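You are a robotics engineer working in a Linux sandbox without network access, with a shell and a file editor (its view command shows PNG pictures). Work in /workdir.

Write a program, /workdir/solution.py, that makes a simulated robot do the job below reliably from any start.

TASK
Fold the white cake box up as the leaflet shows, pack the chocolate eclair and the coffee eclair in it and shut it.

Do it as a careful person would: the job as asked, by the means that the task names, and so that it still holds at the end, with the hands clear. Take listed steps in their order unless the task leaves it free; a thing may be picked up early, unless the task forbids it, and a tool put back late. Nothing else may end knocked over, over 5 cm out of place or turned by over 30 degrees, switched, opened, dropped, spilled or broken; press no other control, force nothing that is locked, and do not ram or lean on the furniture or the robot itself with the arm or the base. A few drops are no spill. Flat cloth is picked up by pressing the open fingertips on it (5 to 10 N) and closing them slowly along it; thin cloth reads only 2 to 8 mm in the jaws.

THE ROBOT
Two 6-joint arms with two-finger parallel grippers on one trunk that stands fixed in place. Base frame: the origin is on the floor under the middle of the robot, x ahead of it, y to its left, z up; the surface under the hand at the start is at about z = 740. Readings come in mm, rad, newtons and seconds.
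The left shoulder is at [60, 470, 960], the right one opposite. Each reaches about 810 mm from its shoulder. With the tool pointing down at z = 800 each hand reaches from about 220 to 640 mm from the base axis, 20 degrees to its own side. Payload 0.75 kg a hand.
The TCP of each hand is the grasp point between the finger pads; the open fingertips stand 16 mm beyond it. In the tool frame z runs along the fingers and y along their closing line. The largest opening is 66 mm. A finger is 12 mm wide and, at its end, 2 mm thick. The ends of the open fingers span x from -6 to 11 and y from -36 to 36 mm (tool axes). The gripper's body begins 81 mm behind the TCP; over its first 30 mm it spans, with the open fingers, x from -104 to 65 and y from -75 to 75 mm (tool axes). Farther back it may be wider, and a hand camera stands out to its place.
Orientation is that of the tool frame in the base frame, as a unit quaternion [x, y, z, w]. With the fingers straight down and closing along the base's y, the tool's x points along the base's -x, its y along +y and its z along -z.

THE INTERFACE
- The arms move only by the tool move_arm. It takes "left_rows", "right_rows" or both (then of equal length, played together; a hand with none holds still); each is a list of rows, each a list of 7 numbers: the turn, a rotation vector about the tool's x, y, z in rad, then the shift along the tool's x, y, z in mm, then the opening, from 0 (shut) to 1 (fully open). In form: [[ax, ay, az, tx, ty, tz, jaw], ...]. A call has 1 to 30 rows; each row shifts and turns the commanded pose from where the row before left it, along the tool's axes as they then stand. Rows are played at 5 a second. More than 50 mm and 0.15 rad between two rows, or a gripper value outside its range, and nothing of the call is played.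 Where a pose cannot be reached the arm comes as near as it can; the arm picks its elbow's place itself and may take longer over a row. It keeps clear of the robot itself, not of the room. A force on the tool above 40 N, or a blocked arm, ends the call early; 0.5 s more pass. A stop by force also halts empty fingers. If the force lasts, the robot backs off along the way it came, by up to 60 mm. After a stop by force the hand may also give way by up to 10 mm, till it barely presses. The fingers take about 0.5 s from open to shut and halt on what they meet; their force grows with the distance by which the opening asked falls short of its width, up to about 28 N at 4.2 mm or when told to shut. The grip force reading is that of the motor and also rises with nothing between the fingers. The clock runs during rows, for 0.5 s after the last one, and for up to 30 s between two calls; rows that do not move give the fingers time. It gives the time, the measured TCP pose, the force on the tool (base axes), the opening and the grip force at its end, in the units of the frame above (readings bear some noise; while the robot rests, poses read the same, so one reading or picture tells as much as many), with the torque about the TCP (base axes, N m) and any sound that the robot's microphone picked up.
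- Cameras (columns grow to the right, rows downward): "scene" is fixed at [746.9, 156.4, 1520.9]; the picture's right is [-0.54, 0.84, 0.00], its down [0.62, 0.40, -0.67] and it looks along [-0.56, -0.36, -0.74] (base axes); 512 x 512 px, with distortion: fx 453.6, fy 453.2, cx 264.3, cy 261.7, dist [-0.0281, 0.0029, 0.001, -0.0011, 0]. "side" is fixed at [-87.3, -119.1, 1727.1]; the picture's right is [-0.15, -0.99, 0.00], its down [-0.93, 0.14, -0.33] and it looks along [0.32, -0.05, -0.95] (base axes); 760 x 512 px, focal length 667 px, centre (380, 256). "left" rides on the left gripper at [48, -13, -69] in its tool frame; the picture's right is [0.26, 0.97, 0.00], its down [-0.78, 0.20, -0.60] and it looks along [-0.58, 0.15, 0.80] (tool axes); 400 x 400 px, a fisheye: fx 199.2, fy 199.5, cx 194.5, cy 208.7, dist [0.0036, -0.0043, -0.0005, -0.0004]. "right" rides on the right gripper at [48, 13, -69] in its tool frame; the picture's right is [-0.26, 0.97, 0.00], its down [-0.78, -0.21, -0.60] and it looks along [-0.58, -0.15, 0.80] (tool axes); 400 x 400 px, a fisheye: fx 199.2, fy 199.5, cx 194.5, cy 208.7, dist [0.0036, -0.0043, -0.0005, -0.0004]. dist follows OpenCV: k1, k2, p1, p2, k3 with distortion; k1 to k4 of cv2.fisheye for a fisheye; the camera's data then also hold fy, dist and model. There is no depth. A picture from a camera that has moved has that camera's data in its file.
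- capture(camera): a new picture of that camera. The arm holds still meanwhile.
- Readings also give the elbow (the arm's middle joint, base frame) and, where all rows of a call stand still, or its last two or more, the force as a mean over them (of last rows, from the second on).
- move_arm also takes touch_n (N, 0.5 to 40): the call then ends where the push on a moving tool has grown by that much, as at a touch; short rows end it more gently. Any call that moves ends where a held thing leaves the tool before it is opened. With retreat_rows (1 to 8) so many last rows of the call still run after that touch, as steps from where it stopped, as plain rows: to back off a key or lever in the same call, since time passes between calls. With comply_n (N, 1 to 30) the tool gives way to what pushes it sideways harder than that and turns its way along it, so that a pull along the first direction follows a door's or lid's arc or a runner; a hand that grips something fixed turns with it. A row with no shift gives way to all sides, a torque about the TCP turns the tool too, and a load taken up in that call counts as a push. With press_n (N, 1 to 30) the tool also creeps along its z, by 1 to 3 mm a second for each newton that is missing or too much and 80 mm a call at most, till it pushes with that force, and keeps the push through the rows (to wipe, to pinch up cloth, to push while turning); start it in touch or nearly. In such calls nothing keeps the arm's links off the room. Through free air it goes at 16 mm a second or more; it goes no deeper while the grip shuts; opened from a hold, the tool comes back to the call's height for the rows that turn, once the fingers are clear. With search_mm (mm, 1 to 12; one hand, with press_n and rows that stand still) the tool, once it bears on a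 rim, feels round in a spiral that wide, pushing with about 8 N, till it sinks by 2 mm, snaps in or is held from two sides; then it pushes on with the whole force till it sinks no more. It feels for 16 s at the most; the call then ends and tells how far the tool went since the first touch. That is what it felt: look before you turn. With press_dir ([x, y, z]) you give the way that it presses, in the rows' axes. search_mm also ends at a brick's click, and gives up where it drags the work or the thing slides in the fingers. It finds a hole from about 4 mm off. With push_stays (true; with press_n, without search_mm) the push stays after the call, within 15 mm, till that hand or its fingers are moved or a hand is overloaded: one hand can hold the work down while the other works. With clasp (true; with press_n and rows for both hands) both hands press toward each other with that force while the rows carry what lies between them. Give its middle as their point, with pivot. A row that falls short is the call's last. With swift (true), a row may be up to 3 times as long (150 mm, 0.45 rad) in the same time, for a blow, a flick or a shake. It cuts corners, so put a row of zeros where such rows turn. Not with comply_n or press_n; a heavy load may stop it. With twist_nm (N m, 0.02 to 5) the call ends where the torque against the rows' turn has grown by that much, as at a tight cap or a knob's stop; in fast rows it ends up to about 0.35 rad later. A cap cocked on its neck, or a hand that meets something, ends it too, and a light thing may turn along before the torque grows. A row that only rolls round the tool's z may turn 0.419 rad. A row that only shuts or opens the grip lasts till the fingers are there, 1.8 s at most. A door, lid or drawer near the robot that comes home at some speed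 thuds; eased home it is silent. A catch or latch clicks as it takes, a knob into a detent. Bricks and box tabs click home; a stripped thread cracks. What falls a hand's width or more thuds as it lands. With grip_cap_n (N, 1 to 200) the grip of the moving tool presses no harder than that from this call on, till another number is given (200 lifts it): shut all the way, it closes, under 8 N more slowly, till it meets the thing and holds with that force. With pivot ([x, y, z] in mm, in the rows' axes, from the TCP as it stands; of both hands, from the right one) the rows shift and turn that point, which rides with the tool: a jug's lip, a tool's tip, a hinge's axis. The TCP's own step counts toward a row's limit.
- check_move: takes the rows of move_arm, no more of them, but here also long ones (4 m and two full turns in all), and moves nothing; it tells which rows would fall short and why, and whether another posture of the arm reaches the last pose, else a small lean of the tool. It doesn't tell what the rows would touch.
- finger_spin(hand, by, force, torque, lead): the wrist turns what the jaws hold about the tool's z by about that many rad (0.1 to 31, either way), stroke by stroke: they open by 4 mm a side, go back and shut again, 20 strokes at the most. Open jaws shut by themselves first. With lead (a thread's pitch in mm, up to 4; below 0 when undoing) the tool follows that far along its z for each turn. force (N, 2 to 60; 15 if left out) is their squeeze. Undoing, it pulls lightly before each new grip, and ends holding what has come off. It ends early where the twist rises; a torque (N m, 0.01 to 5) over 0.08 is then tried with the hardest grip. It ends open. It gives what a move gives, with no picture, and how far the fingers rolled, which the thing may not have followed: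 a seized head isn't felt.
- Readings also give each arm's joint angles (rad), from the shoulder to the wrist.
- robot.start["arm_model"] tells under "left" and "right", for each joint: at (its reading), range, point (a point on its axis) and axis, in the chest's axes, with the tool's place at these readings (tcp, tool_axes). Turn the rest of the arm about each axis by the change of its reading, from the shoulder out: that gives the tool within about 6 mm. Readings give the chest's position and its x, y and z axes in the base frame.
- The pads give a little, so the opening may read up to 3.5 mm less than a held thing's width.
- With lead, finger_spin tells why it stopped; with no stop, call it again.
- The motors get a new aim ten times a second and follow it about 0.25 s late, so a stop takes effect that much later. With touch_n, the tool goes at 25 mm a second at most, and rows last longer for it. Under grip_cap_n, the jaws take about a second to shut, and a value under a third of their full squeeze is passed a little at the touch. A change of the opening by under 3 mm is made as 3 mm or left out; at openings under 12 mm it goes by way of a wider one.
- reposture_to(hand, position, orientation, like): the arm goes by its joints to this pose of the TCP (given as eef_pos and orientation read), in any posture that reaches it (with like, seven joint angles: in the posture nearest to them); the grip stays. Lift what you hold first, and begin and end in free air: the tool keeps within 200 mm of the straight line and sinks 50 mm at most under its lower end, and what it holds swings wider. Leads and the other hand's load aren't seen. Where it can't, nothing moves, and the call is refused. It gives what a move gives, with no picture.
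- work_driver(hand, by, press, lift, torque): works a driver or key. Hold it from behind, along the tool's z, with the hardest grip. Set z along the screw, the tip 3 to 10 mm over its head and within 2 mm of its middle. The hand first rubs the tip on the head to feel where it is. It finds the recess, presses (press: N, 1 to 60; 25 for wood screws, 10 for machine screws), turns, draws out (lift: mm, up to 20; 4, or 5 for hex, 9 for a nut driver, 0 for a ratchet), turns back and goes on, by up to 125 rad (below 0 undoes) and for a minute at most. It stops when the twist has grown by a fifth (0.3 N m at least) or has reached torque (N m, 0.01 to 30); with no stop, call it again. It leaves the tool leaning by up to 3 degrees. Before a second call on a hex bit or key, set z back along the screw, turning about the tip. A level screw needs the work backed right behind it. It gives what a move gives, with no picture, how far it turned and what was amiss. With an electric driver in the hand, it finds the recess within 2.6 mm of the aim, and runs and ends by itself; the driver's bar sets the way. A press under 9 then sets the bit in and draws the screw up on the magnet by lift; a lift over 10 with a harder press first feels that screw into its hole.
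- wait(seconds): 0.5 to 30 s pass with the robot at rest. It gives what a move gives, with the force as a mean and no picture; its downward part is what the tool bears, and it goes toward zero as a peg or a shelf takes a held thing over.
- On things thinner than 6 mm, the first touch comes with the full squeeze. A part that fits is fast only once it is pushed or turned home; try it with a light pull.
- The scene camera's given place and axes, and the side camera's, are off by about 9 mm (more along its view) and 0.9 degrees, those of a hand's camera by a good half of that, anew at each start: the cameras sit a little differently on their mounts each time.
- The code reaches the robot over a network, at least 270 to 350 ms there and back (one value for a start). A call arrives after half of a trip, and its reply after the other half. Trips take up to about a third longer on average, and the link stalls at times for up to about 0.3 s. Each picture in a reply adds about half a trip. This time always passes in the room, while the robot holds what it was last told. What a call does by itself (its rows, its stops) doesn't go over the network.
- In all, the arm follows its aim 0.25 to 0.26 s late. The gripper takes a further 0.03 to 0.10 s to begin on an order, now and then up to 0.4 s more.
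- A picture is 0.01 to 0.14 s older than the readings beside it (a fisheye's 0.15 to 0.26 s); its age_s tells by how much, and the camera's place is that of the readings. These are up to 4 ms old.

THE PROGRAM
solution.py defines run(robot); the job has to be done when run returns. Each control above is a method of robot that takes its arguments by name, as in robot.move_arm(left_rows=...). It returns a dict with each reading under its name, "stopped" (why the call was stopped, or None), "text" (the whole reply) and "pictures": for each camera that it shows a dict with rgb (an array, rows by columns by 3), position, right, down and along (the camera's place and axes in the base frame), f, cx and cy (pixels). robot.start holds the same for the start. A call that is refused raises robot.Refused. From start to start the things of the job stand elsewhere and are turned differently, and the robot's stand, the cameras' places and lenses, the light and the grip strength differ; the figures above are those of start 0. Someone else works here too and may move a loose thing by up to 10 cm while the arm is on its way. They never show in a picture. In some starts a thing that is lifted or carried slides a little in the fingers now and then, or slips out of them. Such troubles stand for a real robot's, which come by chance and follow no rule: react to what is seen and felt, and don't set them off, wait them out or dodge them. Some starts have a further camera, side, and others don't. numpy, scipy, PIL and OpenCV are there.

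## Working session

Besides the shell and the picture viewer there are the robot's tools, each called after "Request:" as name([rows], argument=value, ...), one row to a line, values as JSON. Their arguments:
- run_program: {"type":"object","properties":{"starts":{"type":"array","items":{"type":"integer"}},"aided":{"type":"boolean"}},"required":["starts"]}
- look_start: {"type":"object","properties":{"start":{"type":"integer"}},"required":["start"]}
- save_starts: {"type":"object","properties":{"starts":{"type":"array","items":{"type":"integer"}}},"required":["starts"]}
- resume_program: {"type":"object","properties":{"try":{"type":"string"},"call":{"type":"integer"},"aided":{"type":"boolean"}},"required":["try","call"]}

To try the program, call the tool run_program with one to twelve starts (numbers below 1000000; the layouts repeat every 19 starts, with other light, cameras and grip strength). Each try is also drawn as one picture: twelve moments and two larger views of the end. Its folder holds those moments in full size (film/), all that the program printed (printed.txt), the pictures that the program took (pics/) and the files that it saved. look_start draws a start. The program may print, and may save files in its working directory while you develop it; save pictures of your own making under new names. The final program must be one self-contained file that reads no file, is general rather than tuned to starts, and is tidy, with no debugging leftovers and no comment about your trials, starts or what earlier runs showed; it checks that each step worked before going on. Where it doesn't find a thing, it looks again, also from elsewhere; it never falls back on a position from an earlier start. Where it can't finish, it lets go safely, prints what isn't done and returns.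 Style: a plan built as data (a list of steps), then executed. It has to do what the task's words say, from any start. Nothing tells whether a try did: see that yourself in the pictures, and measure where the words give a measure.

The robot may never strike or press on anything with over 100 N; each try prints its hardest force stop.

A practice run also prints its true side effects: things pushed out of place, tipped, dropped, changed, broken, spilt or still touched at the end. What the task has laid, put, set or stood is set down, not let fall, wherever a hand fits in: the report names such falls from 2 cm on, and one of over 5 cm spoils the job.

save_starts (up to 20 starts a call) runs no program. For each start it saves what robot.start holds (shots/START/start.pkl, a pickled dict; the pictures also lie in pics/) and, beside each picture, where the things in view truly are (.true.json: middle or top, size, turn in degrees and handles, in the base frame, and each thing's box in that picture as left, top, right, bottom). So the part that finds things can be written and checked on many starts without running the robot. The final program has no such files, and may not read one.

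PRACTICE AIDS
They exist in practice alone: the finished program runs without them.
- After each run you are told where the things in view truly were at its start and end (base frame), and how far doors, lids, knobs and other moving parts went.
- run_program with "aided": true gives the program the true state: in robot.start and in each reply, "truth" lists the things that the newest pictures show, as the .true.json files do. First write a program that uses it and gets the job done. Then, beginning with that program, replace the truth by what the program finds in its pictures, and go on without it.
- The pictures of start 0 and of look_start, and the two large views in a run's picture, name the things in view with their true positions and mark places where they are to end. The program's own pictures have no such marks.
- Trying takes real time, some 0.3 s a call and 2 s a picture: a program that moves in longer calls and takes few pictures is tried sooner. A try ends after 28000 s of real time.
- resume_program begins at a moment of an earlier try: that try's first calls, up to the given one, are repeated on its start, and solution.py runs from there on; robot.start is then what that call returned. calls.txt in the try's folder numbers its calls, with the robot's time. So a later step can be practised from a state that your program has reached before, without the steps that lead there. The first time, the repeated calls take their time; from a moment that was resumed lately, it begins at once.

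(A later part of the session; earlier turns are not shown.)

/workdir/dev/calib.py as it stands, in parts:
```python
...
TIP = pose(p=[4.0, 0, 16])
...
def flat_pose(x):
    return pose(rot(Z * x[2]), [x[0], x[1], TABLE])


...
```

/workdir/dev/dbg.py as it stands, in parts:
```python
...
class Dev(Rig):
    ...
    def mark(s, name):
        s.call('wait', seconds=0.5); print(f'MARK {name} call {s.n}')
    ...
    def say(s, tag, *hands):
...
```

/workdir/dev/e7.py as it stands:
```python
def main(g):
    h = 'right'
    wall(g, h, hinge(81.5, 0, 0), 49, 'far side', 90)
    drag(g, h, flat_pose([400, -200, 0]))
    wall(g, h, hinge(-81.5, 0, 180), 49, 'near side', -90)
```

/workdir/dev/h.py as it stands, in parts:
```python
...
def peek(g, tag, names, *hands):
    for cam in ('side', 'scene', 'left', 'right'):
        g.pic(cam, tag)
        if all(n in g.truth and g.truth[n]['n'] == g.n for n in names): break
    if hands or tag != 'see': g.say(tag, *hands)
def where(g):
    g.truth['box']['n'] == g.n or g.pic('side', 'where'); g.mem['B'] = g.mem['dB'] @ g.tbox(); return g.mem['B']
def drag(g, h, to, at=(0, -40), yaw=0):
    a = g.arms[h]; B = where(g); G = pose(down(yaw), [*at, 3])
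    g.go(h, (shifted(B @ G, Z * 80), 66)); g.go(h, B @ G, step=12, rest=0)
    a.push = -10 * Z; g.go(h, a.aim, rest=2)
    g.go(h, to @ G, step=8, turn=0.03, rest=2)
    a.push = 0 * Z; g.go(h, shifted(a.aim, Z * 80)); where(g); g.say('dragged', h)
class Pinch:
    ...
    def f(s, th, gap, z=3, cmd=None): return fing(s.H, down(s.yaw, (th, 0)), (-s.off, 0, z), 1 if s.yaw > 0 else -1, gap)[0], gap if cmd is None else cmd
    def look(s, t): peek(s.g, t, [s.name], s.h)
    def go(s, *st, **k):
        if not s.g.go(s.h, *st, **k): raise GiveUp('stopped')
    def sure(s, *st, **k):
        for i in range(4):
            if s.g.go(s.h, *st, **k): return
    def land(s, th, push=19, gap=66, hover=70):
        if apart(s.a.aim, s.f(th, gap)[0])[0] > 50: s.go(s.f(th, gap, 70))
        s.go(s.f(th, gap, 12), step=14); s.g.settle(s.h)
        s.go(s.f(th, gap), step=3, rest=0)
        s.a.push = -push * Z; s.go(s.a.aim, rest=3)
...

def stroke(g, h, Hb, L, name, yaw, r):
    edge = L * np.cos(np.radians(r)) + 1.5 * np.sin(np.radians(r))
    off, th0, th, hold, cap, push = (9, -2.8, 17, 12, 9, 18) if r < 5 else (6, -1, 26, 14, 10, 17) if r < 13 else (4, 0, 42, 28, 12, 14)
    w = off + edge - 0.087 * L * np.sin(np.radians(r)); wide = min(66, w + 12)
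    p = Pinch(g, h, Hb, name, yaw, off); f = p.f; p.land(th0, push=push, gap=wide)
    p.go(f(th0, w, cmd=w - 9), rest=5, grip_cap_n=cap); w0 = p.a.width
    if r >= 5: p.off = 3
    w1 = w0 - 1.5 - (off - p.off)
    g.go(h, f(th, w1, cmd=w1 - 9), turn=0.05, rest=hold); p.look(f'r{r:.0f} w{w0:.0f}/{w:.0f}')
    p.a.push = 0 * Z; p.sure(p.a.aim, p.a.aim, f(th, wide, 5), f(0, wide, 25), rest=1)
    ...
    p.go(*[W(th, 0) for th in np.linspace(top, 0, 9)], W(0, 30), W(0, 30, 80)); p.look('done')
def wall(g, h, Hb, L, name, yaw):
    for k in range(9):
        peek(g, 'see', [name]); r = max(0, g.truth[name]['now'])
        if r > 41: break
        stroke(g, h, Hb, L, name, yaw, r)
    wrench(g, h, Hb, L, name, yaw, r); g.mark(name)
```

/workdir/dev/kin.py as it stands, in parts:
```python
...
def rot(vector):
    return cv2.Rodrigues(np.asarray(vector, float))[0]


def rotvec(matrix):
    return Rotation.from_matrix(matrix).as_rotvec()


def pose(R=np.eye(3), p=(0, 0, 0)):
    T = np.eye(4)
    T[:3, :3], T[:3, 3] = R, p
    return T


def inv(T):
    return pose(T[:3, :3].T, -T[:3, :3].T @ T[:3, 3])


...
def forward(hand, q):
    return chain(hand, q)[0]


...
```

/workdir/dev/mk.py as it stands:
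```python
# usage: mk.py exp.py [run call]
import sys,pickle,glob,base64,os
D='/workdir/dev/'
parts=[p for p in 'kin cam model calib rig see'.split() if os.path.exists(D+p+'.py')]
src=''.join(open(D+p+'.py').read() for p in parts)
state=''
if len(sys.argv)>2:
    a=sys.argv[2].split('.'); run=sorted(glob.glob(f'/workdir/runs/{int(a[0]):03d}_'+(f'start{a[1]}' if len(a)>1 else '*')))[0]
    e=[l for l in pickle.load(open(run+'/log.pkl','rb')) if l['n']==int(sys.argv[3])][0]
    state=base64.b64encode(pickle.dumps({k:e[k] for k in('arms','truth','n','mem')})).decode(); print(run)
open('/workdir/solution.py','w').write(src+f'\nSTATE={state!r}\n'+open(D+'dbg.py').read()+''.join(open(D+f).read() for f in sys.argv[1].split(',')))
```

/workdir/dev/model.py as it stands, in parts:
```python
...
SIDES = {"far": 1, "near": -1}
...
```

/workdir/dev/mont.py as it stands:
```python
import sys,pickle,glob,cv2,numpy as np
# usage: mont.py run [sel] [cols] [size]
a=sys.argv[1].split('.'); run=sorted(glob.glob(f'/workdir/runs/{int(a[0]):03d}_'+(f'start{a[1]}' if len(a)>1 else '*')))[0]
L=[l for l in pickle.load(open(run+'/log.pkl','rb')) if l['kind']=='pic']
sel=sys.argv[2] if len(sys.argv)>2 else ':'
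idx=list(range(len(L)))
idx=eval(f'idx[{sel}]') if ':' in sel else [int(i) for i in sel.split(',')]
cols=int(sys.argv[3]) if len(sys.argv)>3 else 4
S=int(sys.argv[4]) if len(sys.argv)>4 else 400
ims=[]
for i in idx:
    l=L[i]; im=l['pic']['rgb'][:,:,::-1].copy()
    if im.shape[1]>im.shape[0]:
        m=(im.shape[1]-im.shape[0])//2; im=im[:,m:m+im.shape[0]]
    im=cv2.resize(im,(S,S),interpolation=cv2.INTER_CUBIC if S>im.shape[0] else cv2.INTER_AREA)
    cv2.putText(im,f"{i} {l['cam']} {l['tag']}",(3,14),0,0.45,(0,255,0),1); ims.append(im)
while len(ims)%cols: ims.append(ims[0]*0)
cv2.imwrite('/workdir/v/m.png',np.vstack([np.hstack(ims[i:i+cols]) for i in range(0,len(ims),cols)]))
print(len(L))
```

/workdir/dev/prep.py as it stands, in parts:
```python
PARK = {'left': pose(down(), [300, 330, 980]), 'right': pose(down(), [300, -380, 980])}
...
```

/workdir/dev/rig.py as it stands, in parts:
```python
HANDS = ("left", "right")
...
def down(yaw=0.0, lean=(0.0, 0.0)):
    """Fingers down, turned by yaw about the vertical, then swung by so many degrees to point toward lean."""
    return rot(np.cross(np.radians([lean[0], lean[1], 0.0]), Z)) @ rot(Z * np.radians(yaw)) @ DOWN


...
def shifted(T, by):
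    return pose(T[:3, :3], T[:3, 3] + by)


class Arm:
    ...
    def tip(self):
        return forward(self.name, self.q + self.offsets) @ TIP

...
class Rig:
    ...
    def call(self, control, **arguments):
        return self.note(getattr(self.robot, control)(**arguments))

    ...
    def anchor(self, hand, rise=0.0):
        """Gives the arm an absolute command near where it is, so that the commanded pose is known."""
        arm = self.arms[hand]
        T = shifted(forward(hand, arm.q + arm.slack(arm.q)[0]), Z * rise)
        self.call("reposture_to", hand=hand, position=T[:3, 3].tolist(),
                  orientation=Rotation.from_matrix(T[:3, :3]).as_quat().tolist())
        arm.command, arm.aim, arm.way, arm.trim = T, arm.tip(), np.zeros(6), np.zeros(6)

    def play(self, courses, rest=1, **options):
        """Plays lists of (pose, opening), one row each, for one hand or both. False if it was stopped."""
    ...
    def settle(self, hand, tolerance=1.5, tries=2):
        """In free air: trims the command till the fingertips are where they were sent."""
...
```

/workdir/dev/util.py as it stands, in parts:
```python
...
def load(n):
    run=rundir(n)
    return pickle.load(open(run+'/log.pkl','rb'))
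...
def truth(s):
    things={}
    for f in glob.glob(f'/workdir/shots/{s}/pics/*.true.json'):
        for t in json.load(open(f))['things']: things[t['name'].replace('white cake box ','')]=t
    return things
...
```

Request:
resume_program(try="021_start2", call=34, aided=true)

```text
start 2: the program ran to its end; ended at 399 s after 155 calls; force stops 3, the hardest at 47 N; side effects: none; picture: runs/028_start2/film.png
truly, at the start (base frame, mm): white cake box middle [349.0, -236.0, 741.0], turned -177.0 degrees; chocolate eclair middle [478.0, 201.0, 756.0], turned -105.0 degrees; white cake box inside top [349.0, -238.0, 743.0], turned -177.0 degrees; coffee eclair middle [458.0, 127.0, 756.0], turned -105.0 degrees; white cake box left side middle [455.0, -230.0, 741.0], turned to 0.0 degrees (shut 90.0, open 0.0); white cake box left back ear middle [461.0, -341.0, 741.0], turned to 0.0 degrees (shut 90.0, open 0.0); white cake box back wall middle [355.0, -347.0, 741.0], turned to -0.0 degrees (shut 90.0, open 0.0); white cake box left front ear middle [448.0, -118.0, 741.0], turned to -0.0 degrees (shut 90.0, open 0.0); cake box leaflet middle [674.0, -267.0, 873.0], turned -89.0 degrees; white cake box front wall middle [343.0, -125.0, 741.0], turned to -0.0 degrees (shut 90.0, open 0.0); small baking tray middle [468.0, 164.0, 745.0], turned -105.0 degrees; white cake box right side middle [243.0, -242.0, 741.0], turned to 0.0 degrees (shut 90.0, open 0.0); white cake box left lid wing middle [457.0, -451.0, 741.0], turned to 0.0 degrees (shut 90.0, open 0.0); white cake box wall top middle [341.0, -97.0, 741.0], turned to -0.0 degrees (shut 90.0, open 0.0); white cake box right back ear middle [249.0, -352.0, 741.0], turned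 to 0.0 degrees (shut 90.0, open 0.0); white cake box lid middle [361.0, -453.0, 741.0], turned to 0.0 degrees (shut 90.0, open 0.0)
truly, at the end (base frame, mm): white cake box middle [450.0, -191.0, 742.0], turned -179.0 degrees; chocolate eclair middle [478.0, 201.0, 756.0], turned -105.0 degrees; white cake box inside top [450.0, -193.0, 743.0], turned -179.0 degrees; coffee eclair middle [458.0, 127.0, 756.0], turned -105.0 degrees; white cake box right side middle [344.0, -194.0, 742.0], turned to 0.0 degrees (shut 90.0, open 0.0); white cake box right front ear middle [341.0, -81.0, 742.0], turned to 0.7 degrees (shut 90.0, open 0.0); white cake box right back ear middle [346.0, -304.0, 742.0], turned to 0.8 degrees (shut 90.0, open 0.0); white cake box front wall middle [447.0, -80.0, 742.0], turned to 0.1 degrees (shut 90.0, open 0.0); white cake box back wall middle [452.0, -303.0, 742.0], turned to -0.0 degrees (shut 90.0, open 0.0); white cake box left side middle [536.0, -190.0, 766.0], turned to 78.7 degrees (shut 90.0, open 0.0); white cake box wall top middle [447.0, -52.0, 742.0], turned to -0.1 degrees (shut 90.0, open 0.0); white cake box inner wall middle [446.0, -25.0, 742.0], turned to -0.0 degrees (shut 90.0, open 0.0); white cake box left front ear middle [534.0, -77.0, 765.0], turned to -0.7 degrees (shut 90.0, open 0.0); white cake box left back ear middle [539.0, -300.0, 765.0], turned to -1.0 degrees (shut 90.0, open 0.0); white cake box right lid wing middle [358.0, -414.0, 742.0], turned to 0.7 degrees (shut 90.0, open 0.0); white cake box lid middle [454.0, -409.0, 741.0], turned to 0.0 degrees (shut 90.0, open 0.0)
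truly, parts that move: white cake box left side turns from 90 (shut) to 0 (open) degrees: 0 at the start, 0 to 134.3 on the way, 78.7 at the end; white cake box left back ear turns from 90 (shut) to 0 (open) degrees: 0 at the start, -1.2 to 0.2 on the way, -1 at the end; white cake box back wall turns from 90 (shut) to 0 (open) degrees: -0 at the start, -0.2 to 0.8 on the way, -0 at the end; white cake box left front ear turns from 90 (shut) to 0 (open) degrees: -0 at the start, -0.8 to -0 on the way, -0.7 at the end; white cake box front wall turns from 90 (shut) to 0 (open) degrees: -0 at the start, -0 to 0.7 on the way, 0.1 at the end; white cake box right side turns from 90 (shut) to 0 (open) degrees: 0 at the start, -0.1 to 3.8 on the way, 0 at the end; white cake box left lid wing turns from 90 (shut) to 0 (open) degrees: 0 at the start, 0 to 0.1 on the way, 0.1 at the end; white cake box wall top turns from 90 (shut) to 0 (open) degrees: -0 at the start, -0.1 to -0 on the way, -0.1 at the end
[44] r0 w59/58: r 99,-3,9 e -1,-3,-3 w57.7 g8 F 10,7,8 | far side=24 | 386,-212,741 2
[53] r8 w54/54: r 100,-3,11 e -1,-3,-3 w45.5 g9 F 9,7,6 | far side=33 | 377,-213,741 2
[62] r13 w47/51: r 96,-3,17 e 1,-3,-1 w44.9 g10 F -0,-1,18 | far side=56 | 367,-215,741 3
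[73] r30 w40/45: r 93,-4,16 e 0,-4,0 w35.1 g12 F 1,-1,18 | far side=76 | 361,-217,741 3
stopped: stopped in row 15 (right hand): the held thing left the tool; the commanded pose is now th
[82] r43 closed: r 81,-3,0 e 0,0,0 w6.1 g2 F -2,-1,1 | far side=80 | 353,-219,741 5
stopped: stopped in row 19 (right hand): the force on the tool passed its limit at 46 N (the readin
stopped: stopped in row 4 (right hand): the force on the tool passed its limit at 43 N (the reading
stopped: stopped in row 4 (right hand): the force on the tool passed its limit at 47 N (the reading
[87] wrench: r 76,1,12 e -1,1,-0 w2.0 g32 F -2,-0,4 | back=1 far back ear=-1 far front ear=-1 far side=134 front=1 near side=4 | 351,-215,747 6 t4
[89] done: r 80,-1,77 e -2,-1,-5 w29.9 g0 F -1,-0,-8 | back=0 far side=80 near front ear=1 near side=1 | 354,-220,742 5
MARK far side call 90
[95] dragged: r 6,-49,80 e -1,-2,-3 w66.1 g0 F -1,-0,-8 | far side=79 front=0 near wing=1 | 395,-204,741 4
[103] r1 w60/58: r -102,0,9 e -2,0,-3 w51.3 g0 F -6,-4,20 |  | 395,-203,741 4
[111] r1 w59/58: r -102,1,9 e -2,1,-2 w49.6 g0 F -6,-2,19 | near back ear=1 | 397,-202,741 4
[119] r1 w61/58: r -103,1,9 e -2,1,-3 w49.0 g0 F -4,-2,20 |  | 400,-201,741 3
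[129] r1 w59/58: r -104,1,9 e -4,1,-3 w48.4 g0 F -5,-3,14 |  | 404,-200,741 3
[138] r1 w56/58: r -104,1,8 e -6,1,-3 w44.4 g0 F -8,-5,19 | near front ear=0 | 410,-199,741 3
[148] r1 w59/58: r -102,2,9 e -2,2,-2 w49.0 g0 F -8,-4,17 |  | 419,-198,741 3
[157] r1 w58/58: r -104,-0,8 e -4,-0,-3 w47.0 g0 F -8,-5,19 |  | 425,-197,741 2
[167] r1 w56/58: r -102,0,8 e -4,0,-3 w44.9 g0 F -6,-3,17 |  | 431,-196,741 2
[175] r1 w58/58: r -104,-0,8 e -5,-0,-3 w47.8 g0 F -5,-2,17 |  | 437,-195,741 1
[183] r1 closed: r -89,2,1 e -7,2,-2 w7.0 g2 F -11,-7,16 | near front ear=1 near side=0 | 448,-193,742 1
[186] wrench: r -74,1,9 e 2,1,4 w0.0 g0 F -9,-5,13 |  | 450,-191,741 1
[188] done: r -81,-1,81 e 1,-1,-0 w29.9 g0 F 0,-1,-8 |  | 450,-191,742 1
MARK near side call 189
```

```bash
cd /workdir && cat > /tmp/a.py <<'EOF'
exec(open('/workdir/dev/util.py').read())
for run,ns in ((28,[40,41,42,99,100,101,107,108,109,115,116,117]),(27,[99,100,101])):
  for l in load(run):
    if l['n'] in ns and l['kind']=='move':
        a=l['arms']['right']; T=forward('right',a['q']+a['offsets'])@TIP
        print(run,l['n'],np.degrees(rotvec(T[:3,:3]@a['aim'][:3,:3].T)),np.degrees(np.arcsin(T[2,1])).round(1),T[:3,3]-a['aim'][:3,3],a['width'],np.degrees(a['trim']))
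EOF
python3 /tmp/a.py
```

```text
28 40 [-0.46  0.56 -0.16] 3.4 [-1.58 -2.5  -1.62] 66.1 [ 0.26  0.05 -0.08  0.23 -0.02  0.04]
28 41 [-0.15  0.42 -0.3 ] 3.2 [-1.07 -1.31 -2.71] 65.8 [ 0.26  0.05 -0.08  0.23 -0.02  0.04]
28 42 [ 0.    0.24 -0.29] 3.0 [-0.48 -1.94 -2.31] 59.2 [ 0.26  0.05 -0.08  0.23 -0.02  0.04]
28 99 [-0.16  0.18 -0.18] -2.6 [-1.25 -0.91 -1.09] 66.1 [0. 0. 0. 0. 0. 0.]
28 100 [-0.11  0.34 -0.31] -2.5 [-1.63 -1.59 -1.44] 65.8 [0. 0. 0. 0. 0. 0.]
28 101 [-0.59  0.98  0.03] -1.8 [-6.66 -1.87 -1.95] 60.3 [0. 0. 0. 0. 0. 0.]
28 107 [-0.08  0.41 -0.35] -2.4 [-0.73 -0.93 -1.11] 66.1 [0. 0. 0. 0. 0. 0.]
28 108 [-0.07  0.44 -0.16] -2.4 [-0.83 -0.85 -1.82] 65.8 [0. 0. 0. 0. 0. 0.]
28 109 [-0.51  0.9   0.02] -1.9 [-7.58 -0.72 -1.73] 59.4 [0. 0. 0. 0. 0. 0.]
28 115 [ 0.03  0.33 -0.05] -2.5 [-0.85 -0.41 -1.59] 65.8 [0. 0. 0. 0. 0. 0.]
28 116 [0.12 0.45 0.  ] -2.4 [-1.32 -0.07 -1.61] 65.2 [0. 0. 0. 0. 0. 0.]
28 117 [-0.62  0.98  0.2 ] -1.8 [-7.35 -0.87 -2.42] 60.6 [0. 0. 0. 0. 0. 0.]
27 99 [-0.08  0.16  0.13] -2.6 [-1.56 -0.99 -0.01] 66.1 [-0.08 -0.28 -0.43  0.19  0.49 -0.34]
27 100 [-0.22  0.57  0.08] -2.2 [-2.25 -1.56 -1.83] 65.5 [-0.08 -0.28 -0.43  0.19  0.49 -0.34]
27 101 [-0.53  0.74  0.34] -2.0 [-3.99 -1.13 -1.5 ] 55.7 [-0.08 -0.28 -0.43  0.19  0.49 -0.34]
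```

```bash
cd /workdir
python3 - <<'EOF'
s=open('dev/h.py').read()
a=s.index('def stroke('); b=s.index('def wall(')
s=s[:a]+'''def pick(g, h, Hb, L, name, yaw, bias=0):
    p = Pinch(g, h, Hb, name, yaw, 9); f = p.f; w = L + 14; t = -4 + bias
    p.land(t, push=4, gap=w, z=4.3); p.off = 18
    p.go(f(t, w, 4.3), step=4, rest=1); p.a.push = -17 * Z; p.go(p.a.aim, rest=2); g.say('slid', h); p.off = 14.5
    p.go(f(t + 1, w, cmd=w - 3.5), f(t + 1, w, cmd=w - 3.5), f(t + 2, w - 1, cmd=w - 7), f(t + 2, w - 1, cmd=w - 7), f(t + 2.7, w - 1, cmd=w - 11), rest=2, grip_cap_n=9); w0 = p.a.width
    p.off = 14.5 - (w - w0)
    g.go(h, f(17, w0 - 1.5, cmd=w0 - 10), turn=0.05, rest=12); p.look(f'pick w{w0:.0f}/{w:.0f}')
    p.a.push = 0 * Z; p.sure(p.a.aim, p.a.aim, f(17, 66, 5), f(0, 66, 25), rest=1)
def stroke(g, h, Hb, L, name, yaw, r):
    edge = L * np.cos(np.radians(r)) + 1.5 * np.sin(np.radians(r))
    off, th0, th, hold, cap, push = (6, -0.5, 26, 14, 10, 17) if r < 13 else (4, 0, 42, 28, 12, 14)
    w = off + edge - 0.087 * L * np.sin(np.radians(r)); wide = min(66, w + 12)
    p = Pinch(g, h, Hb, name, yaw, off); f = p.f; p.land(th0, push=push, gap=wide)
    p.go(f(th0, w, cmd=w - 9), rest=5, grip_cap_n=cap); w0 = p.a.width
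    p.off = 3
    w1 = w0 - 1.5 - (off - p.off)
    g.go(h, f(th, w1, cmd=w1 - 9), turn=0.05, rest=hold); p.look(f'r{r:.0f} w{w0:.0f}/{w:.0f}')
    p.a.push = 0 * Z; p.sure(p.a.aim, p.a.aim, f(th, wide, 5), f(0, wide, 25), rest=1)
def wrench(g, h, Hb, L, name, yaw, r, top=55):
    p = Pinch(g, h, Hb, name, yaw, 3); f = p.f; a = p.a; w = L * np.cos(np.radians(r)) + 14
    p.go(f(0, w, 60), f(0, w, 9), step=14)
    p.sure(f(0, 3, 11, cmd=0), step=1.5, rest=3, grip_cap_n=28); p.look(f'r{r:.0f} closed')
    rho = max(18, (inv(p.H) @ a.tip())[2, 3])
    W = lambda th, gap, rho=rho: (p.H @ pose(rot(-Y * np.radians(th)), [0, 0, 1.5]) @ pose(down(yaw), [0, 0, rho]), gap)
    a.push = -3 * Z; th = 0
    for k in range(3):
        if g.go(h, *[W(t, 0) for t in np.arange(th, top, 3.5)], W(top, 0), rest=2): break
        th = np.degrees(np.arccos(-a.tip()[2, 2]))
    g.call('wait', seconds=9); p.look('wrench')
    a.push = 0 * Z
    p.sure(*[W(th, 0) for th in np.linspace(top, 0, 9)]); p.sure(W(0, 30), W(0, 30, 80)); g.anchor(h); p.look('done')
def wall(g, h, Hb, L, name, yaw):
    bias = [0, 1.2, -1.2] * 4
    for k in range(9):
        peek(g, 'see', [name]); r = max(0, g.truth[name]['now'])
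        if r > 41: break
        if r < 5: pick(g, h, Hb, L, name, yaw, bias.pop(0))
        else: stroke(g, h, Hb, L, name, yaw, r)
    wrench(g, h, Hb, L, name, yaw, r); g.mark(name)
'''
s=s.replace("gap=66, hover=70):","gap=66, z=3):").replace("s.go(s.f(th, gap), step=3, rest=0)","s.go(s.f(th, gap, z), step=3, rest=0)")
open('dev/h.py','w').write(s)
EOF
python3 dev/mk.py prep.py,h.py,e7.py 21 34
```

```text
/workdir/runs/021_start2
```

Request:
resume_program(try="021_start2", call=34, aided=true)

```text
start 2: the program ran to its end; ended at 347 s after 117 calls; force stops 0; side effects: none; picture: runs/029_start2/film.png
truly, at the start (base frame, mm): white cake box middle [349.0, -236.0, 741.0], turned -177.0 degrees; chocolate eclair middle [478.0, 201.0, 756.0], turned -105.0 degrees; white cake box inside top [349.0, -238.0, 743.0], turned -177.0 degrees; coffee eclair middle [458.0, 127.0, 756.0], turned -105.0 degrees; white cake box left side middle [455.0, -230.0, 741.0], turned to 0.0 degrees (shut 90.0, open 0.0); white cake box left back ear middle [461.0, -341.0, 741.0], turned to 0.0 degrees (shut 90.0, open 0.0); white cake box back wall middle [355.0, -347.0, 741.0], turned to -0.0 degrees (shut 90.0, open 0.0); white cake box left front ear middle [448.0, -118.0, 741.0], turned to -0.0 degrees (shut 90.0, open 0.0); cake box leaflet middle [674.0, -267.0, 873.0], turned -89.0 degrees; white cake box front wall middle [343.0, -125.0, 741.0], turned to -0.0 degrees (shut 90.0, open 0.0); small baking tray middle [468.0, 164.0, 745.0], turned -105.0 degrees; white cake box right side middle [243.0, -242.0, 741.0], turned to 0.0 degrees (shut 90.0, open 0.0); white cake box left lid wing middle [457.0, -451.0, 741.0], turned to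 0.0 degrees (shut 90.0, open 0.0); white cake box wall top middle [341.0, -97.0, 741.0], turned to -0.0 degrees (shut 90.0, open 0.0); white cake box right back ear middle [249.0, -352.0, 741.0], turned to 0.0 degrees (shut 90.0, open 0.0); white cake box lid middle [361.0, -453.0, 741.0], turned to 0.0 degrees (shut 90.0, open 0.0)
truly, at the end (base frame, mm): white cake box middle [411.0, -197.0, 742.0], turned -177.0 degrees; chocolate eclair middle [478.0, 201.0, 756.0], turned -105.0 degrees; white cake box inside top [411.0, -199.0, 743.0], turned -177.0 degrees; coffee eclair middle [458.0, 127.0, 756.0], turned -105.0 degrees; white cake box right side middle [327.0, -202.0, 766.0], turned to 83.3 degrees (shut 90.0, open 0.0); white cake box right back ear middle [332.0, -312.0, 766.0], turned to -1.1 degrees (shut 90.0, open 0.0); white cake box right front ear middle [320.0, -90.0, 766.0], turned to -1.1 degrees (shut 90.0, open 0.0); white cake box front wall middle [405.0, -86.0, 742.0], turned to 0.2 degrees (shut 90.0, open 0.0); white cake box back wall middle [417.0, -308.0, 742.0], turned to -0.1 degrees (shut 90.0, open 0.0); white cake box left side middle [495.0, -193.0, 766.0], turned to 83.9 degrees (shut 90.0, open 0.0); white cake box wall top middle [404.0, -58.0, 742.0], turned to -0.0 degrees (shut 90.0, open 0.0); white cake box inner wall middle [402.0, -31.0, 742.0], turned to -0.0 degrees (shut 90.0, open 0.0); white cake box left back ear middle [502.0, -303.0, 766.0], turned to -1.0 degrees (shut 90.0, open 0.0); white cake box left front ear middle [490.0, -80.0, 766.0], turned to -1.0 degrees (shut 90.0, open 0.0); white cake box right lid wing middle [327.0, -423.0, 742.0], turned to 0.1 degrees (shut 90.0, open 0.0); white cake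 box lid middle [423.0, -414.0, 741.0], turned to 0.1 degrees (shut 90.0, open 0.0)
truly, parts that move: white cake box left side turns from 90 (shut) to 0 (open) degrees: 0 at the start, 0 to 142.5 on the way, 83.9 at the end; white cake box left back ear turns from 90 (shut) to 0 (open) degrees: 0 at the start, -13.5 to 0.2 on the way, -1 at the end; white cake box back wall turns from 90 (shut) to 0 (open) degrees: -0 at the start, -1.1 to 0.1 on the way, -0.1 at the end; white cake box left front ear turns from 90 (shut) to 0 (open) degrees: -0 at the start, -13.3 to -0 on the way, -1 at the end; white cake box front wall turns from 90 (shut) to 0 (open) degrees: -0 at the start, -0 to 1.1 on the way, 0.2 at the end; white cake box right side turns from 90 (shut) to 0 (open) degrees: 0 at the start, 0 to 140.2 on the way, 83.3 at the end; white cake box left lid wing turns from 90 (shut) to 0 (open) degrees: 0 at the start, 0 to 0.1 on the way, 0.1 at the end; white cake box wall top turns from 90 (shut) to 0 (open) degrees: -0 at the start, -0 to -0 on the way, -0 at the end
[43] slid: r 95,-2,-1 e -0,-2,-3 w63.2 g1 F 7,4,5 |  | 382,-212,742 2
[46] pick w58/63: r 95,-4,9 e -4,-4,-3 w56.8 g6 F 6,4,9 | far side=23 | 381,-213,741 2
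[56] r7 w57/54: r 98,-4,9 e -4,-4,-5 w42.0 g0 F 3,0,5 | far side=12 | 373,-215,741 3
[64] r12 w53/53: r 101,-3,12 e 0,-3,-2 w45.5 g9 F 7,6,7 | far side=39 | 364,-216,741 3
[73] r17 w44/50: r 95,-2,17 e 1,-2,-0 w43.2 g9 F -0,-2,17 | far side=61 | 354,-218,741 4
[83] r33 w38/44: r 92,-3,14 e 1,-3,-1 w35.1 g10 F 3,0,16 | far side=80 | 349,-220,741 5
[88] r45 closed: r 85,2,19 e 5,2,8 w2.0 g32 F 4,2,4 | far side=90 | 348,-219,741 6
[91] wrench: r 66,-1,12 e 0,-1,-1 w2.0 g32 F 2,1,6 | far back ear=-14 far front ear=-13 far side=142 | 345,-221,741 6
[95] done: r 82,-1,79 e 0,0,0 w29.9 g0 F -2,-1,-2 | far back ear=-1 far front ear=-1 far side=85 front=1 near front ear=1 | 346,-223,742 6
MARK far side call 96
[101] dragged: r 7,-47,81 e -2,-2,-2 w66.1 g0 F -1,-1,-8 | far side=84 front=0 | 395,-205,741 3
[108] slid: r -105,-0,0 e -10,-0,-2 w63.8 g2 F -10,-6,23 |  | 395,-205,741 3
[111] pick w52/63: r -102,1,9 e -0,1,-2 w51.3 g7 F -3,-2,16 | near side=20 | 395,-205,741 3
[120] r6 w54/54: r -101,1,13 e 0,1,-1 w50.5 g8 F -1,-1,20 | near side=35 | 397,-205,741 3
[129] r15 w50/51: r -98,-1,18 e -2,-1,-1 w44.1 g9 F -5,-3,18 | near side=59 | 401,-203,741 3
[138] r32 w42/44: r -94,-1,15 e -1,-1,-1 w36.8 g10 F -7,-6,18 | near side=76 | 406,-202,741 2
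[143] r43 closed: r -78,1,14 e 2,1,3 w2.0 g32 F -7,-6,10 | near side=88 | 413,-197,741 3
[146] wrench: r -65,1,10 e 2,1,-2 w2.3 g32 F -9,-5,6 | near back ear=-12 near front ear=-12 near side=140 | 414,-197,742 3
[150] done: r -81,-1,79 e 0,0,0 w29.9 g0 F 1,0,-1 | near back ear=-1 near front ear=-1 near side=83 | 411,-197,742 3
MARK near side call 151
```

```bash
cd /workdir
cat > dev/h2.py <<'EOF'
S_ = np.linspace(0, 90, 46)[:, None]
FINGERS = np.concatenate([np.hstack([x0 + kx * S_, sy * (2.35 + 0.417 * S_), -S_]) for x0, kx in ((-4.8, -0.36), (4.85, 0.206)) for sy in (1, -1)])
def touching(R, point, normal, top):
    """shut fingers, turned by R, whose tips are level with point and that just touch the plane through it"""
    P = FINGERS @ R.T; P = P[P[:, 2] + point[2] <= top]
    return pose(R, np.array(point) - np.array(normal) * (P @ normal).max())
def hold(g, h, at, yaw, lean, push=19, gap=50):
    a = g.arms[h]; B = where(g); G = B @ pose(down(yaw, lean), [*at, 3])
    g.go(h, (shifted(G, Z * 110), gap)); g.go(h, shifted(G, Z * 10), step=18); g.go(h, G, step=4, rest=0)
    a.push = -push * Z; g.go(h, a.aim, rest=3)
def unhold(g, h, park=True):
    a = g.arms[h]; a.push = 0 * Z
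    for k in range(3):
        if g.go(h, a.aim, a.aim, a.aim, shifted(a.aim, Z * 110)): break
    if park: g.go(h, PARK[h]); g.anchor(h)
def ear(g, h, name, end, yaw, lean, rho=42, z=20):
    su, sv = (1 if 'far' in name else -1), (1 if 'front' in name else -1); B = where(g); R = down(yaw, lean)
    def at(th):
        t = np.radians(th); d = np.array([-su * np.sin(t), sv * np.cos(t), 0]); n = np.array([-su * np.cos(t), -sv * np.sin(t), 0])
        return B @ touching(R, np.array([su * 83, sv * 83.3, z]) + rho * d - 1.5 * n, n, 49)
    g.go(h, (shifted(at(-14), Z * 70), 0)); g.go(h, at(-14), step=14)
    g.play({h: [(at(t), 0) for t in np.arange(-10, end + 1, 3)]}); g.call('wait', seconds=8); peek(g, name, [name], *HANDS)
    g.play({h: [(at(t), 0) for t in np.arange(end, 55, -8)]}); g.go(h, shifted(g.arms[h].aim, Z * 70)); peek(g, 'rest', [name])
EOF
cat > dev/e8.py <<'EOF'
def main(g):
    drag(g, 'right', flat_pose([355, -200, 0]), at=(0, -20), yaw=0); g.go('right', PARK['right']); g.mark('placed')
    hold(g, 'left', (0, 40), -90, (5, -35))
    ear(g, 'right', 'far back ear', 135, 90, (0, 22))
    ear(g, 'right', 'near back ear', 135, 90, (0, 22))
    g.go('right', PARK['right']); unhold(g, 'left'); g.mark('back ears')
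    hold(g, 'right', (0, -30), 90, (0, 15))
    ear(g, 'left', 'far front ear', 130, -90, (12, -32))
    ear(g, 'left', 'near front ear', 130, -90, (0, -30))
    g.go('left', PARK['left']); unhold(g, 'right'); peek(g, 'end', []); g.mark('ears')
EOF
python3 dev/mk.py prep.py,h.py,h2.py,e8.py 29 151
```

```text
/workdir/runs/029_start2
```

Request:
resume_program(try="029_start2", call=151, aided=true)

```text
start 2: the program ran to its end; ended at 494 s after 50 calls; force stops 2, the hardest at 40 N; side effects: cake box right side is still touched; picture: runs/030_start2/film.png
truly, at the start (base frame, mm): white cake box middle [349.0, -236.0, 741.0], turned -177.0 degrees; chocolate eclair middle [478.0, 201.0, 756.0], turned -105.0 degrees; white cake box inside top [349.0, -238.0, 743.0], turned -177.0 degrees; coffee eclair middle [458.0, 127.0, 756.0], turned -105.0 degrees; white cake box left side middle [455.0, -230.0, 741.0], turned to 0.0 degrees (shut 90.0, open 0.0); white cake box left back ear middle [461.0, -341.0, 741.0], turned to 0.0 degrees (shut 90.0, open 0.0); white cake box back wall middle [355.0, -347.0, 741.0], turned to -0.0 degrees (shut 90.0, open 0.0); white cake box left front ear middle [448.0, -118.0, 741.0], turned to -0.0 degrees (shut 90.0, open 0.0); cake box leaflet middle [674.0, -267.0, 873.0], turned -89.0 degrees; white cake box front wall middle [343.0, -125.0, 741.0], turned to -0.0 degrees (shut 90.0, open 0.0); small baking tray middle [468.0, 164.0, 745.0], turned -105.0 degrees; white cake box right side middle [243.0, -242.0, 741.0], turned to 0.0 degrees (shut 90.0, open 0.0); white cake box left lid wing middle [457.0, -451.0, 741.0], turned to 0.0 degrees (shut 90.0, open 0.0); white cake box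 wall top middle [341.0, -97.0, 741.0], turned to -0.0 degrees (shut 90.0, open 0.0); white cake box right back ear middle [249.0, -352.0, 741.0], turned to 0.0 degrees (shut 90.0, open 0.0); white cake box lid middle [361.0, -453.0, 741.0], turned to 0.0 degrees (shut 90.0, open 0.0)
truly, at the end (base frame, mm): white cake box middle [388.0, -156.0, 743.0], turned -136.0 degrees; chocolate eclair middle [478.0, 201.0, 756.0], turned -105.0 degrees; white cake box inside top [390.0, -157.0, 744.0], turned -136.0 degrees; coffee eclair middle [458.0, 127.0, 756.0], turned -105.0 degrees; white cake box right back ear middle [416.0, -282.0, 763.0], turned to -15.2 degrees (shut 90.0, open 0.0); white cake box right side middle [343.0, -200.0, 758.0], turned to 139.3 degrees (shut 90.0, open 0.0); white cake box right front ear middle [263.0, -122.0, 761.0], turned to -9.6 degrees (shut 90.0, open 0.0); white cake box back wall middle [466.0, -236.0, 744.0], turned to 2.5 degrees (shut 90.0, open 0.0); white cake box right lid wing middle [455.0, -365.0, 802.0], turned to 0.2 degrees (shut 90.0, open 0.0); white cake box wall top middle [292.0, -56.0, 744.0], turned to 1.3 degrees (shut 90.0, open 0.0); white cake box front wall middle [311.0, -76.0, 743.0], turned to 1.0 degrees (shut 90.0, open 0.0); white cake box inner wall middle [273.0, -36.0, 745.0], turned to 1.3 degrees (shut 90.0, open 0.0); white cake box lid middle [523.0, -296.0, 801.0], turned to 41.5 degrees (shut 90.0, open 0.0); white cake box left back ear middle [526.0, -177.0, 768.0], turned to 1.2 degrees (shut 90.0, open 0.0); white cake box left front ear middle [365.0, -49.0, 772.0], turned to 70.1 degrees (shut 90.0, open 0.0); white cake box left side middle [449.0, -97.0, 768.0], turned to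 81.4 degrees (shut 90.0, open 0.0)
truly, parts that move: white cake box left side turns from 90 (shut) to 0 (open) degrees: 0 at the start, 0 to 142.5 on the way, 81.4 at the end; white cake box left back ear turns from 90 (shut) to 0 (open) degrees: 0 at the start, -13.5 to 14.1 on the way, 1.2 at the end; white cake box back wall turns from 90 (shut) to 0 (open) degrees: -0 at the start, -6.5 to 2.5 on the way, 2.5 at the end; white cake box left front ear turns from 90 (shut) to 0 (open) degrees: -0 at the start, -13.3 to 119.1 on the way, 70.1 at the end; white cake box front wall turns from 90 (shut) to 0 (open) degrees: -0 at the start, -0 to 2.4 on the way, 1 at the end; white cake box right side turns from 90 (shut) to 0 (open) degrees: 0 at the start, 0 to 144.2 on the way, 139.3 at the end; white cake box left lid wing turns from 90 (shut) to 0 (open) degrees: 0 at the start, 0 to 2.5 on the way, 2.5 at the end; white cake box wall top turns from 90 (shut) to 0 (open) degrees: -0 at the start, -0 to 11.8 on the way, 1.3 at the end
[157] dragged: r -17,-21,82 e -1,1,-1 w63.8 g0 F 2,1,-8 | far back ear=-1 far front ear=-1 far side=84 near back ear=-1 near front ear=-1 near side=83 | 375,-206,742 6
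MARK placed call 159
[169] far back ear: l -3,37,3 e -3,-3,-0 w51.0 g0 F 1,2,22 r 55,-73,25 e 11,-10,5 w0.0 g22 F 1,-5,6 | far back ear=-6 far front ear=-6 far side=137 front=1 | 371,-209,741 4
[172] rest: | far back ear=1 far front ear=-1 far side=85 | 369,-211,741 3
[178] near back ear: l 15,48,4 e 11,3,1 w50.8 g0 F -0,5,25 r -42,-78,16 e 2,-15,-4 w0.0 g24 F -6,-12,0 | back=-2 far side=84 front=2 lid=1 near back ear=4 near side=114 | 389,-198,743 11 t1
[181] rest: | back=-3 inner=3 lid=-1 near back ear=11 near front ear=-2 near side=112 top=12 | 365,-226,778 13 t17
stopped: stopped in row 5 (right hand): the force on the tool passed its limit at 40 N (the reading
MARK back ears call 186
stopped: stopped in row 4 (right hand): the force on the tool passed its limit at 40 N (the reading
[196] far front ear: l 45,63,19 e -1,1,-1 w0.0 g25 F 3,9,3 r -88,-70,14 e 3,0,2 w49.9 g0 F -1,-0,6 | back=2 far front ear=119 far side=81 far wing=2 front=1 inner=1 lid=42 near back ear=-16 near front ear=-10 near side=140 top=1 | 388,-156,742 44 t1
[199] rest: | far front ear=70 near back ear=-15 near side=139 | 388,-156,743 44 t1
   TEXT left hand out of reach, approached as far as the arm can: row 3 (row 3: the arm would meet the robot's body; short by 8.0 mm and 0.0 rad)
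GIVEUP short
```

```bash
cd /workdir
ls runs/030_start2/film | head -20; python3 dev/mont.py 30 : 4 400
```

```text
00_76s.png
01_95s.png
02_109s.png
03_135s.png
04_163s.png
05_197s.png
06_223s.png
07_267s.png
08_327s.png
09_389s.png
10_434s.png
11_494s.png
7
```

View /workdir/v/m.png

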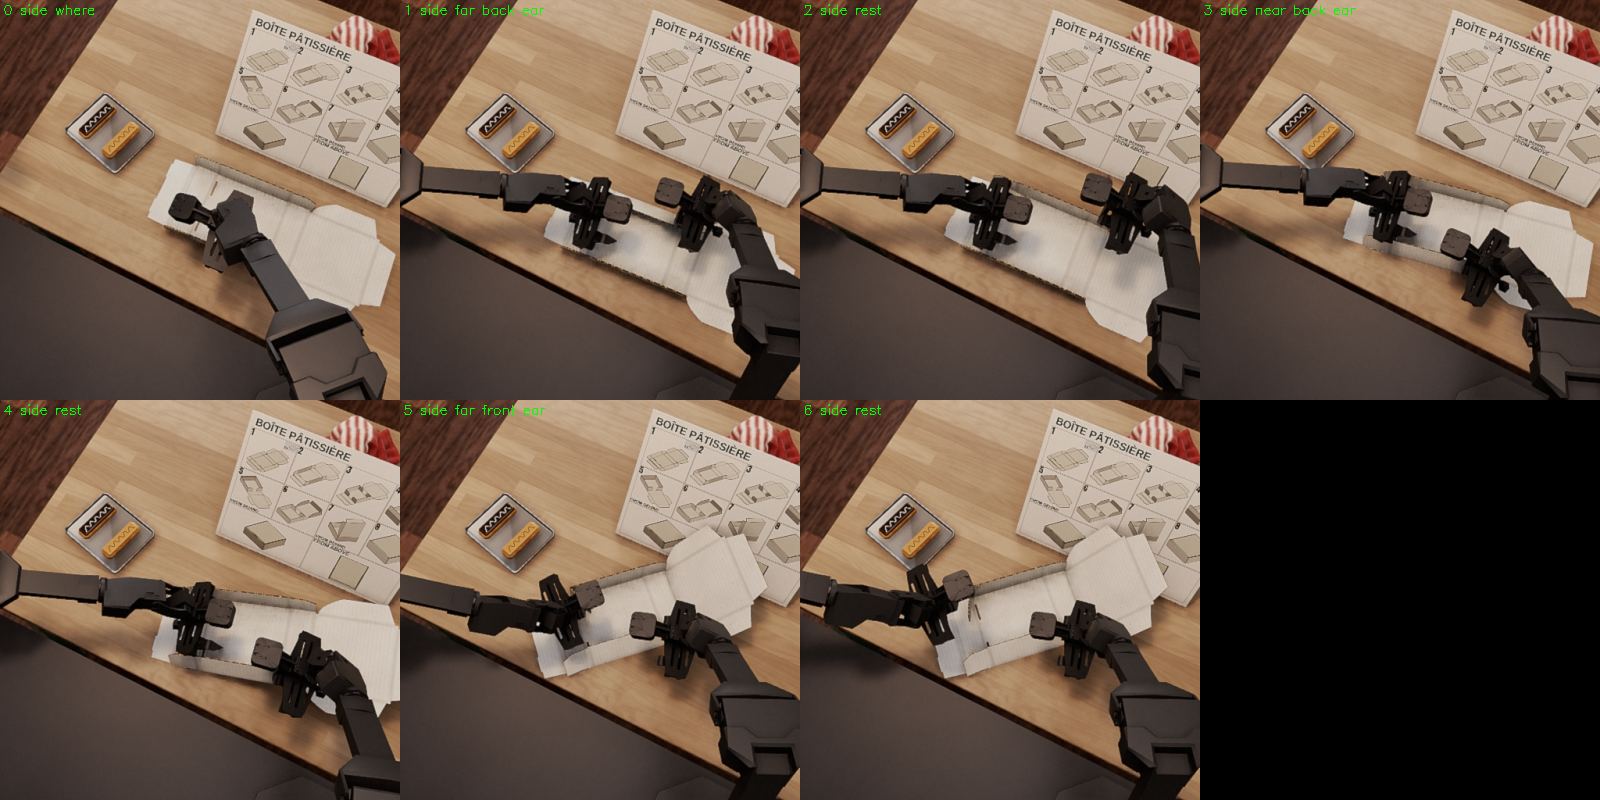

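```bash
cd /workdir && python3 - <<'EOF'
s=open('dev/h2.py').read()
s=s[s.index('def hold('):s.index('def ear(')]+'''def ear(g, h, name, end, lean, rho=44, z=17, gap=14, probe=()):
    su, sv = (1 if 'far' in name else -1), (1 if 'front' in name else -1); B = where(g); turn = su * sv
    def at(th, dz=0, back=0):
        t = np.radians(th); d = np.array([-su * np.sin(t), sv * np.cos(t), 0]); n = np.array([-su * np.cos(t), -sv * np.sin(t), 0])
        R = down(turn * (th - 90) + YAW0[h], lean); e = R[:, 1] * np.sign(R[:, 1] @ n)
        return B @ pose(R, np.array([su * 83.3, sv * 83.3, z + dz]) + rho * d - (1.5 + back) * n + e * gap / 2), gap
    g.go(h, at(0, 70, gap / 2)); g.go(h, at(0, 38, gap / 2), step=14); g.settle(h); g.go(h, at(0, 0, gap / 2), step=10); t0 = 0
    for t1 in (*probe, end):
        g.play({h: [at(t) for t in np.arange(t0, t1 + 1, 3)]}); t0 = t1
        if t1 == end: g.call('wait', seconds=8)
        peek(g, f'{name} {t1}', [name], *HANDS)
    g.play({h: [at(t, 0, gap / 2 * min(1, (end - t) / 30)) for t in np.arange(end, end * 0.6, -6)]}); g.go(h, shifted(g.arms[h].aim, Z * 70), step=14); peek(g, 'rest', [name])
YAW0 = {'left': 0, 'right': 0}
'''
open('dev/h2.py','w').write(s)
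EOF
cat > dev/e8.py <<'EOF'
def main(g):
    hold(g, 'left', (0, 60), 90, (5, -35)); g.mark('held')
    ear(g, 'right', 'far back ear', 132, (0, 10), probe=(24, 48, 90))
    ear(g, 'right', 'near back ear', 132, (0, 10))
    g.go('right', PARK['right']); unhold(g, 'left'); g.mark('back ears')
EOF
python3 dev/mk.py prep.py,h.py,h2.py,e8.py 30 159
```

```text
/workdir/runs/030_start2
```

Request:
resume_program(try="030_start2", call=159, aided=true)

```text
start 2: the program ran to its end; ended at 465 s after 38 calls; force stops 0; side effects: none; picture: runs/031_start2/film.png
truly, at the start (base frame, mm): white cake box middle [349.0, -236.0, 741.0], turned -177.0 degrees; chocolate eclair middle [478.0, 201.0, 756.0], turned -105.0 degrees; white cake box inside top [349.0, -238.0, 743.0], turned -177.0 degrees; coffee eclair middle [458.0, 127.0, 756.0], turned -105.0 degrees; white cake box left side middle [455.0, -230.0, 741.0], turned to 0.0 degrees (shut 90.0, open 0.0); white cake box left back ear middle [461.0, -341.0, 741.0], turned to 0.0 degrees (shut 90.0, open 0.0); white cake box back wall middle [355.0, -347.0, 741.0], turned to -0.0 degrees (shut 90.0, open 0.0); white cake box left front ear middle [448.0, -118.0, 741.0], turned to -0.0 degrees (shut 90.0, open 0.0); cake box leaflet middle [674.0, -267.0, 873.0], turned -89.0 degrees; white cake box front wall middle [343.0, -125.0, 741.0], turned to -0.0 degrees (shut 90.0, open 0.0); small baking tray middle [468.0, 164.0, 745.0], turned -105.0 degrees; white cake box right side middle [243.0, -242.0, 741.0], turned to 0.0 degrees (shut 90.0, open 0.0); white cake box left lid wing middle [457.0, -451.0, 741.0], turned to 0.0 degrees (shut 90.0, open 0.0); white cake box wall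 top middle [341.0, -97.0, 741.0], turned to -0.0 degrees (shut 90.0, open 0.0); white cake box right back ear middle [249.0, -352.0, 741.0], turned to 0.0 degrees (shut 90.0, open 0.0); white cake box lid middle [361.0, -453.0, 741.0], turned to 0.0 degrees (shut 90.0, open 0.0)
truly, at the end (base frame, mm): white cake box middle [376.0, -208.0, 741.0], turned -174.0 degrees; chocolate eclair middle [478.0, 201.0, 756.0], turned -105.0 degrees; white cake box inside top [376.0, -210.0, 743.0], turned -174.0 degrees; coffee eclair middle [458.0, 127.0, 756.0], turned -105.0 degrees; white cake box right back ear middle [326.0, -303.0, 771.0], turned to 78.5 degrees (shut 90.0, open 0.0); white cake box right lid wing middle [305.0, -438.0, 742.0], turned to 0.1 degrees (shut 90.0, open 0.0); white cake box lid middle [400.0, -424.0, 741.0], turned to -0.0 degrees (shut 90.0, open 0.0); white cake box back wall middle [388.0, -319.0, 741.0], turned to 0.0 degrees (shut 90.0, open 0.0); white cake box left back ear middle [443.0, -290.0, 770.0], turned to 78.0 degrees (shut 90.0, open 0.0); white cake box right side middle [290.0, -218.0, 766.0], turned to 78.0 degrees (shut 90.0, open 0.0); white cake box lid flap middle [411.0, -525.0, 741.0], turned to -0.0 degrees (shut 90.0, open 0.0); white cake box left lid wing middle [495.0, -417.0, 742.0], turned to 0.2 degrees (shut 90.0, open 0.0); white cake box left side middle [460.0, -199.0, 766.0], turned to 81.9 degrees (shut 90.0, open 0.0); small baking tray middle [468.0, 164.0, 745.0], turned -105.0 degrees; white cake box right front ear middle [277.0, -106.0, 765.0], turned to -1.0 degrees (shut 90.0, open 0.0); white cake box front wall middle [363.0, -97.0, 742.0], turned to 0.1 degrees (shut 90.0, open 0.0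)
truly, parts that move: white cake box left side turns from 90 (shut) to 0 (open) degrees: 0 at the start, 0 to 87.4 on the way, 81.9 at the end; white cake box left back ear turns from 90 (shut) to 0 (open) degrees: 0 at the start, -1 to 132.2 on the way, 78 at the end; white cake box back wall turns from 90 (shut) to 0 (open) degrees: -0 at the start, -0.1 to -0 on the way, 0 at the end; white cake box left front ear turns from 90 (shut) to 0 (open) degrees: -0 at the start, -1 to -0 on the way, -0.9 at the end; white cake box front wall turns from 90 (shut) to 0 (open) degrees: -0 at the start, -0 to 0.2 on the way, 0.1 at the end; white cake box right side turns from 90 (shut) to 0 (open) degrees: 0 at the start, 0 to 83.3 on the way, 78 at the end; white cake box left lid wing turns from 90 (shut) to 0 (open) degrees: 0 at the start, 0 to 0.2 on the way, 0.2 at the end; white cake box wall top turns from 90 (shut) to 0 (open) degrees: -0 at the start, -0 to -0 on the way, -0 at the end
MARK held call 165
[171] far back ear 24: l -1,59,5 e -1,-2,2 w51.0 g0 F -4,10,26 r 61,-122,16 e 1,-1,-1 w13.9 g0 F 13,2,-7 | far back ear=26 far front ear=-1 far side=86 near back ear=-1 near front ear=-1 near side=83 | 375,-208,741 6
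[173] far back ear 48: l -1,59,5 e -1,-2,2 w51.0 g0 F -4,10,25 r 49,-110,17 e 2,-1,-1 w13.9 g0 F 11,1,-6 | far back ear=50 far side=87 | 375,-208,741 6
[175] far back ear 90: l -1,60,4 e -1,-1,1 w51.0 g0 F -3,9,25 r 39,-80,17 e -1,-2,-2 w13.9 g0 F -10,-4,3 | far back ear=91 | 375,-208,741 6
[178] far back ear 132: l -1,60,4 e -1,-1,1 w51.0 g0 F -1,6,24 r 54,-50,17 e 0,-0,-1 w13.9 g1 F -4,-1,2 | far back ear=132 far side=85 | 376,-208,741 6
[181] rest: | far back ear=78 far side=82 | 376,-208,741 6
[189] near back ear 132: l -2,60,4 e -1,-2,1 w51.0 g0 F -2,3,24 r -54,-51,17 e 1,-1,-1 w13.9 g0 F 6,2,-5 | near back ear=133 near side=78 | 376,-209,741 6
[192] rest: | near back ear=78 | 376,-209,741 6
MARK back ears call 197
```

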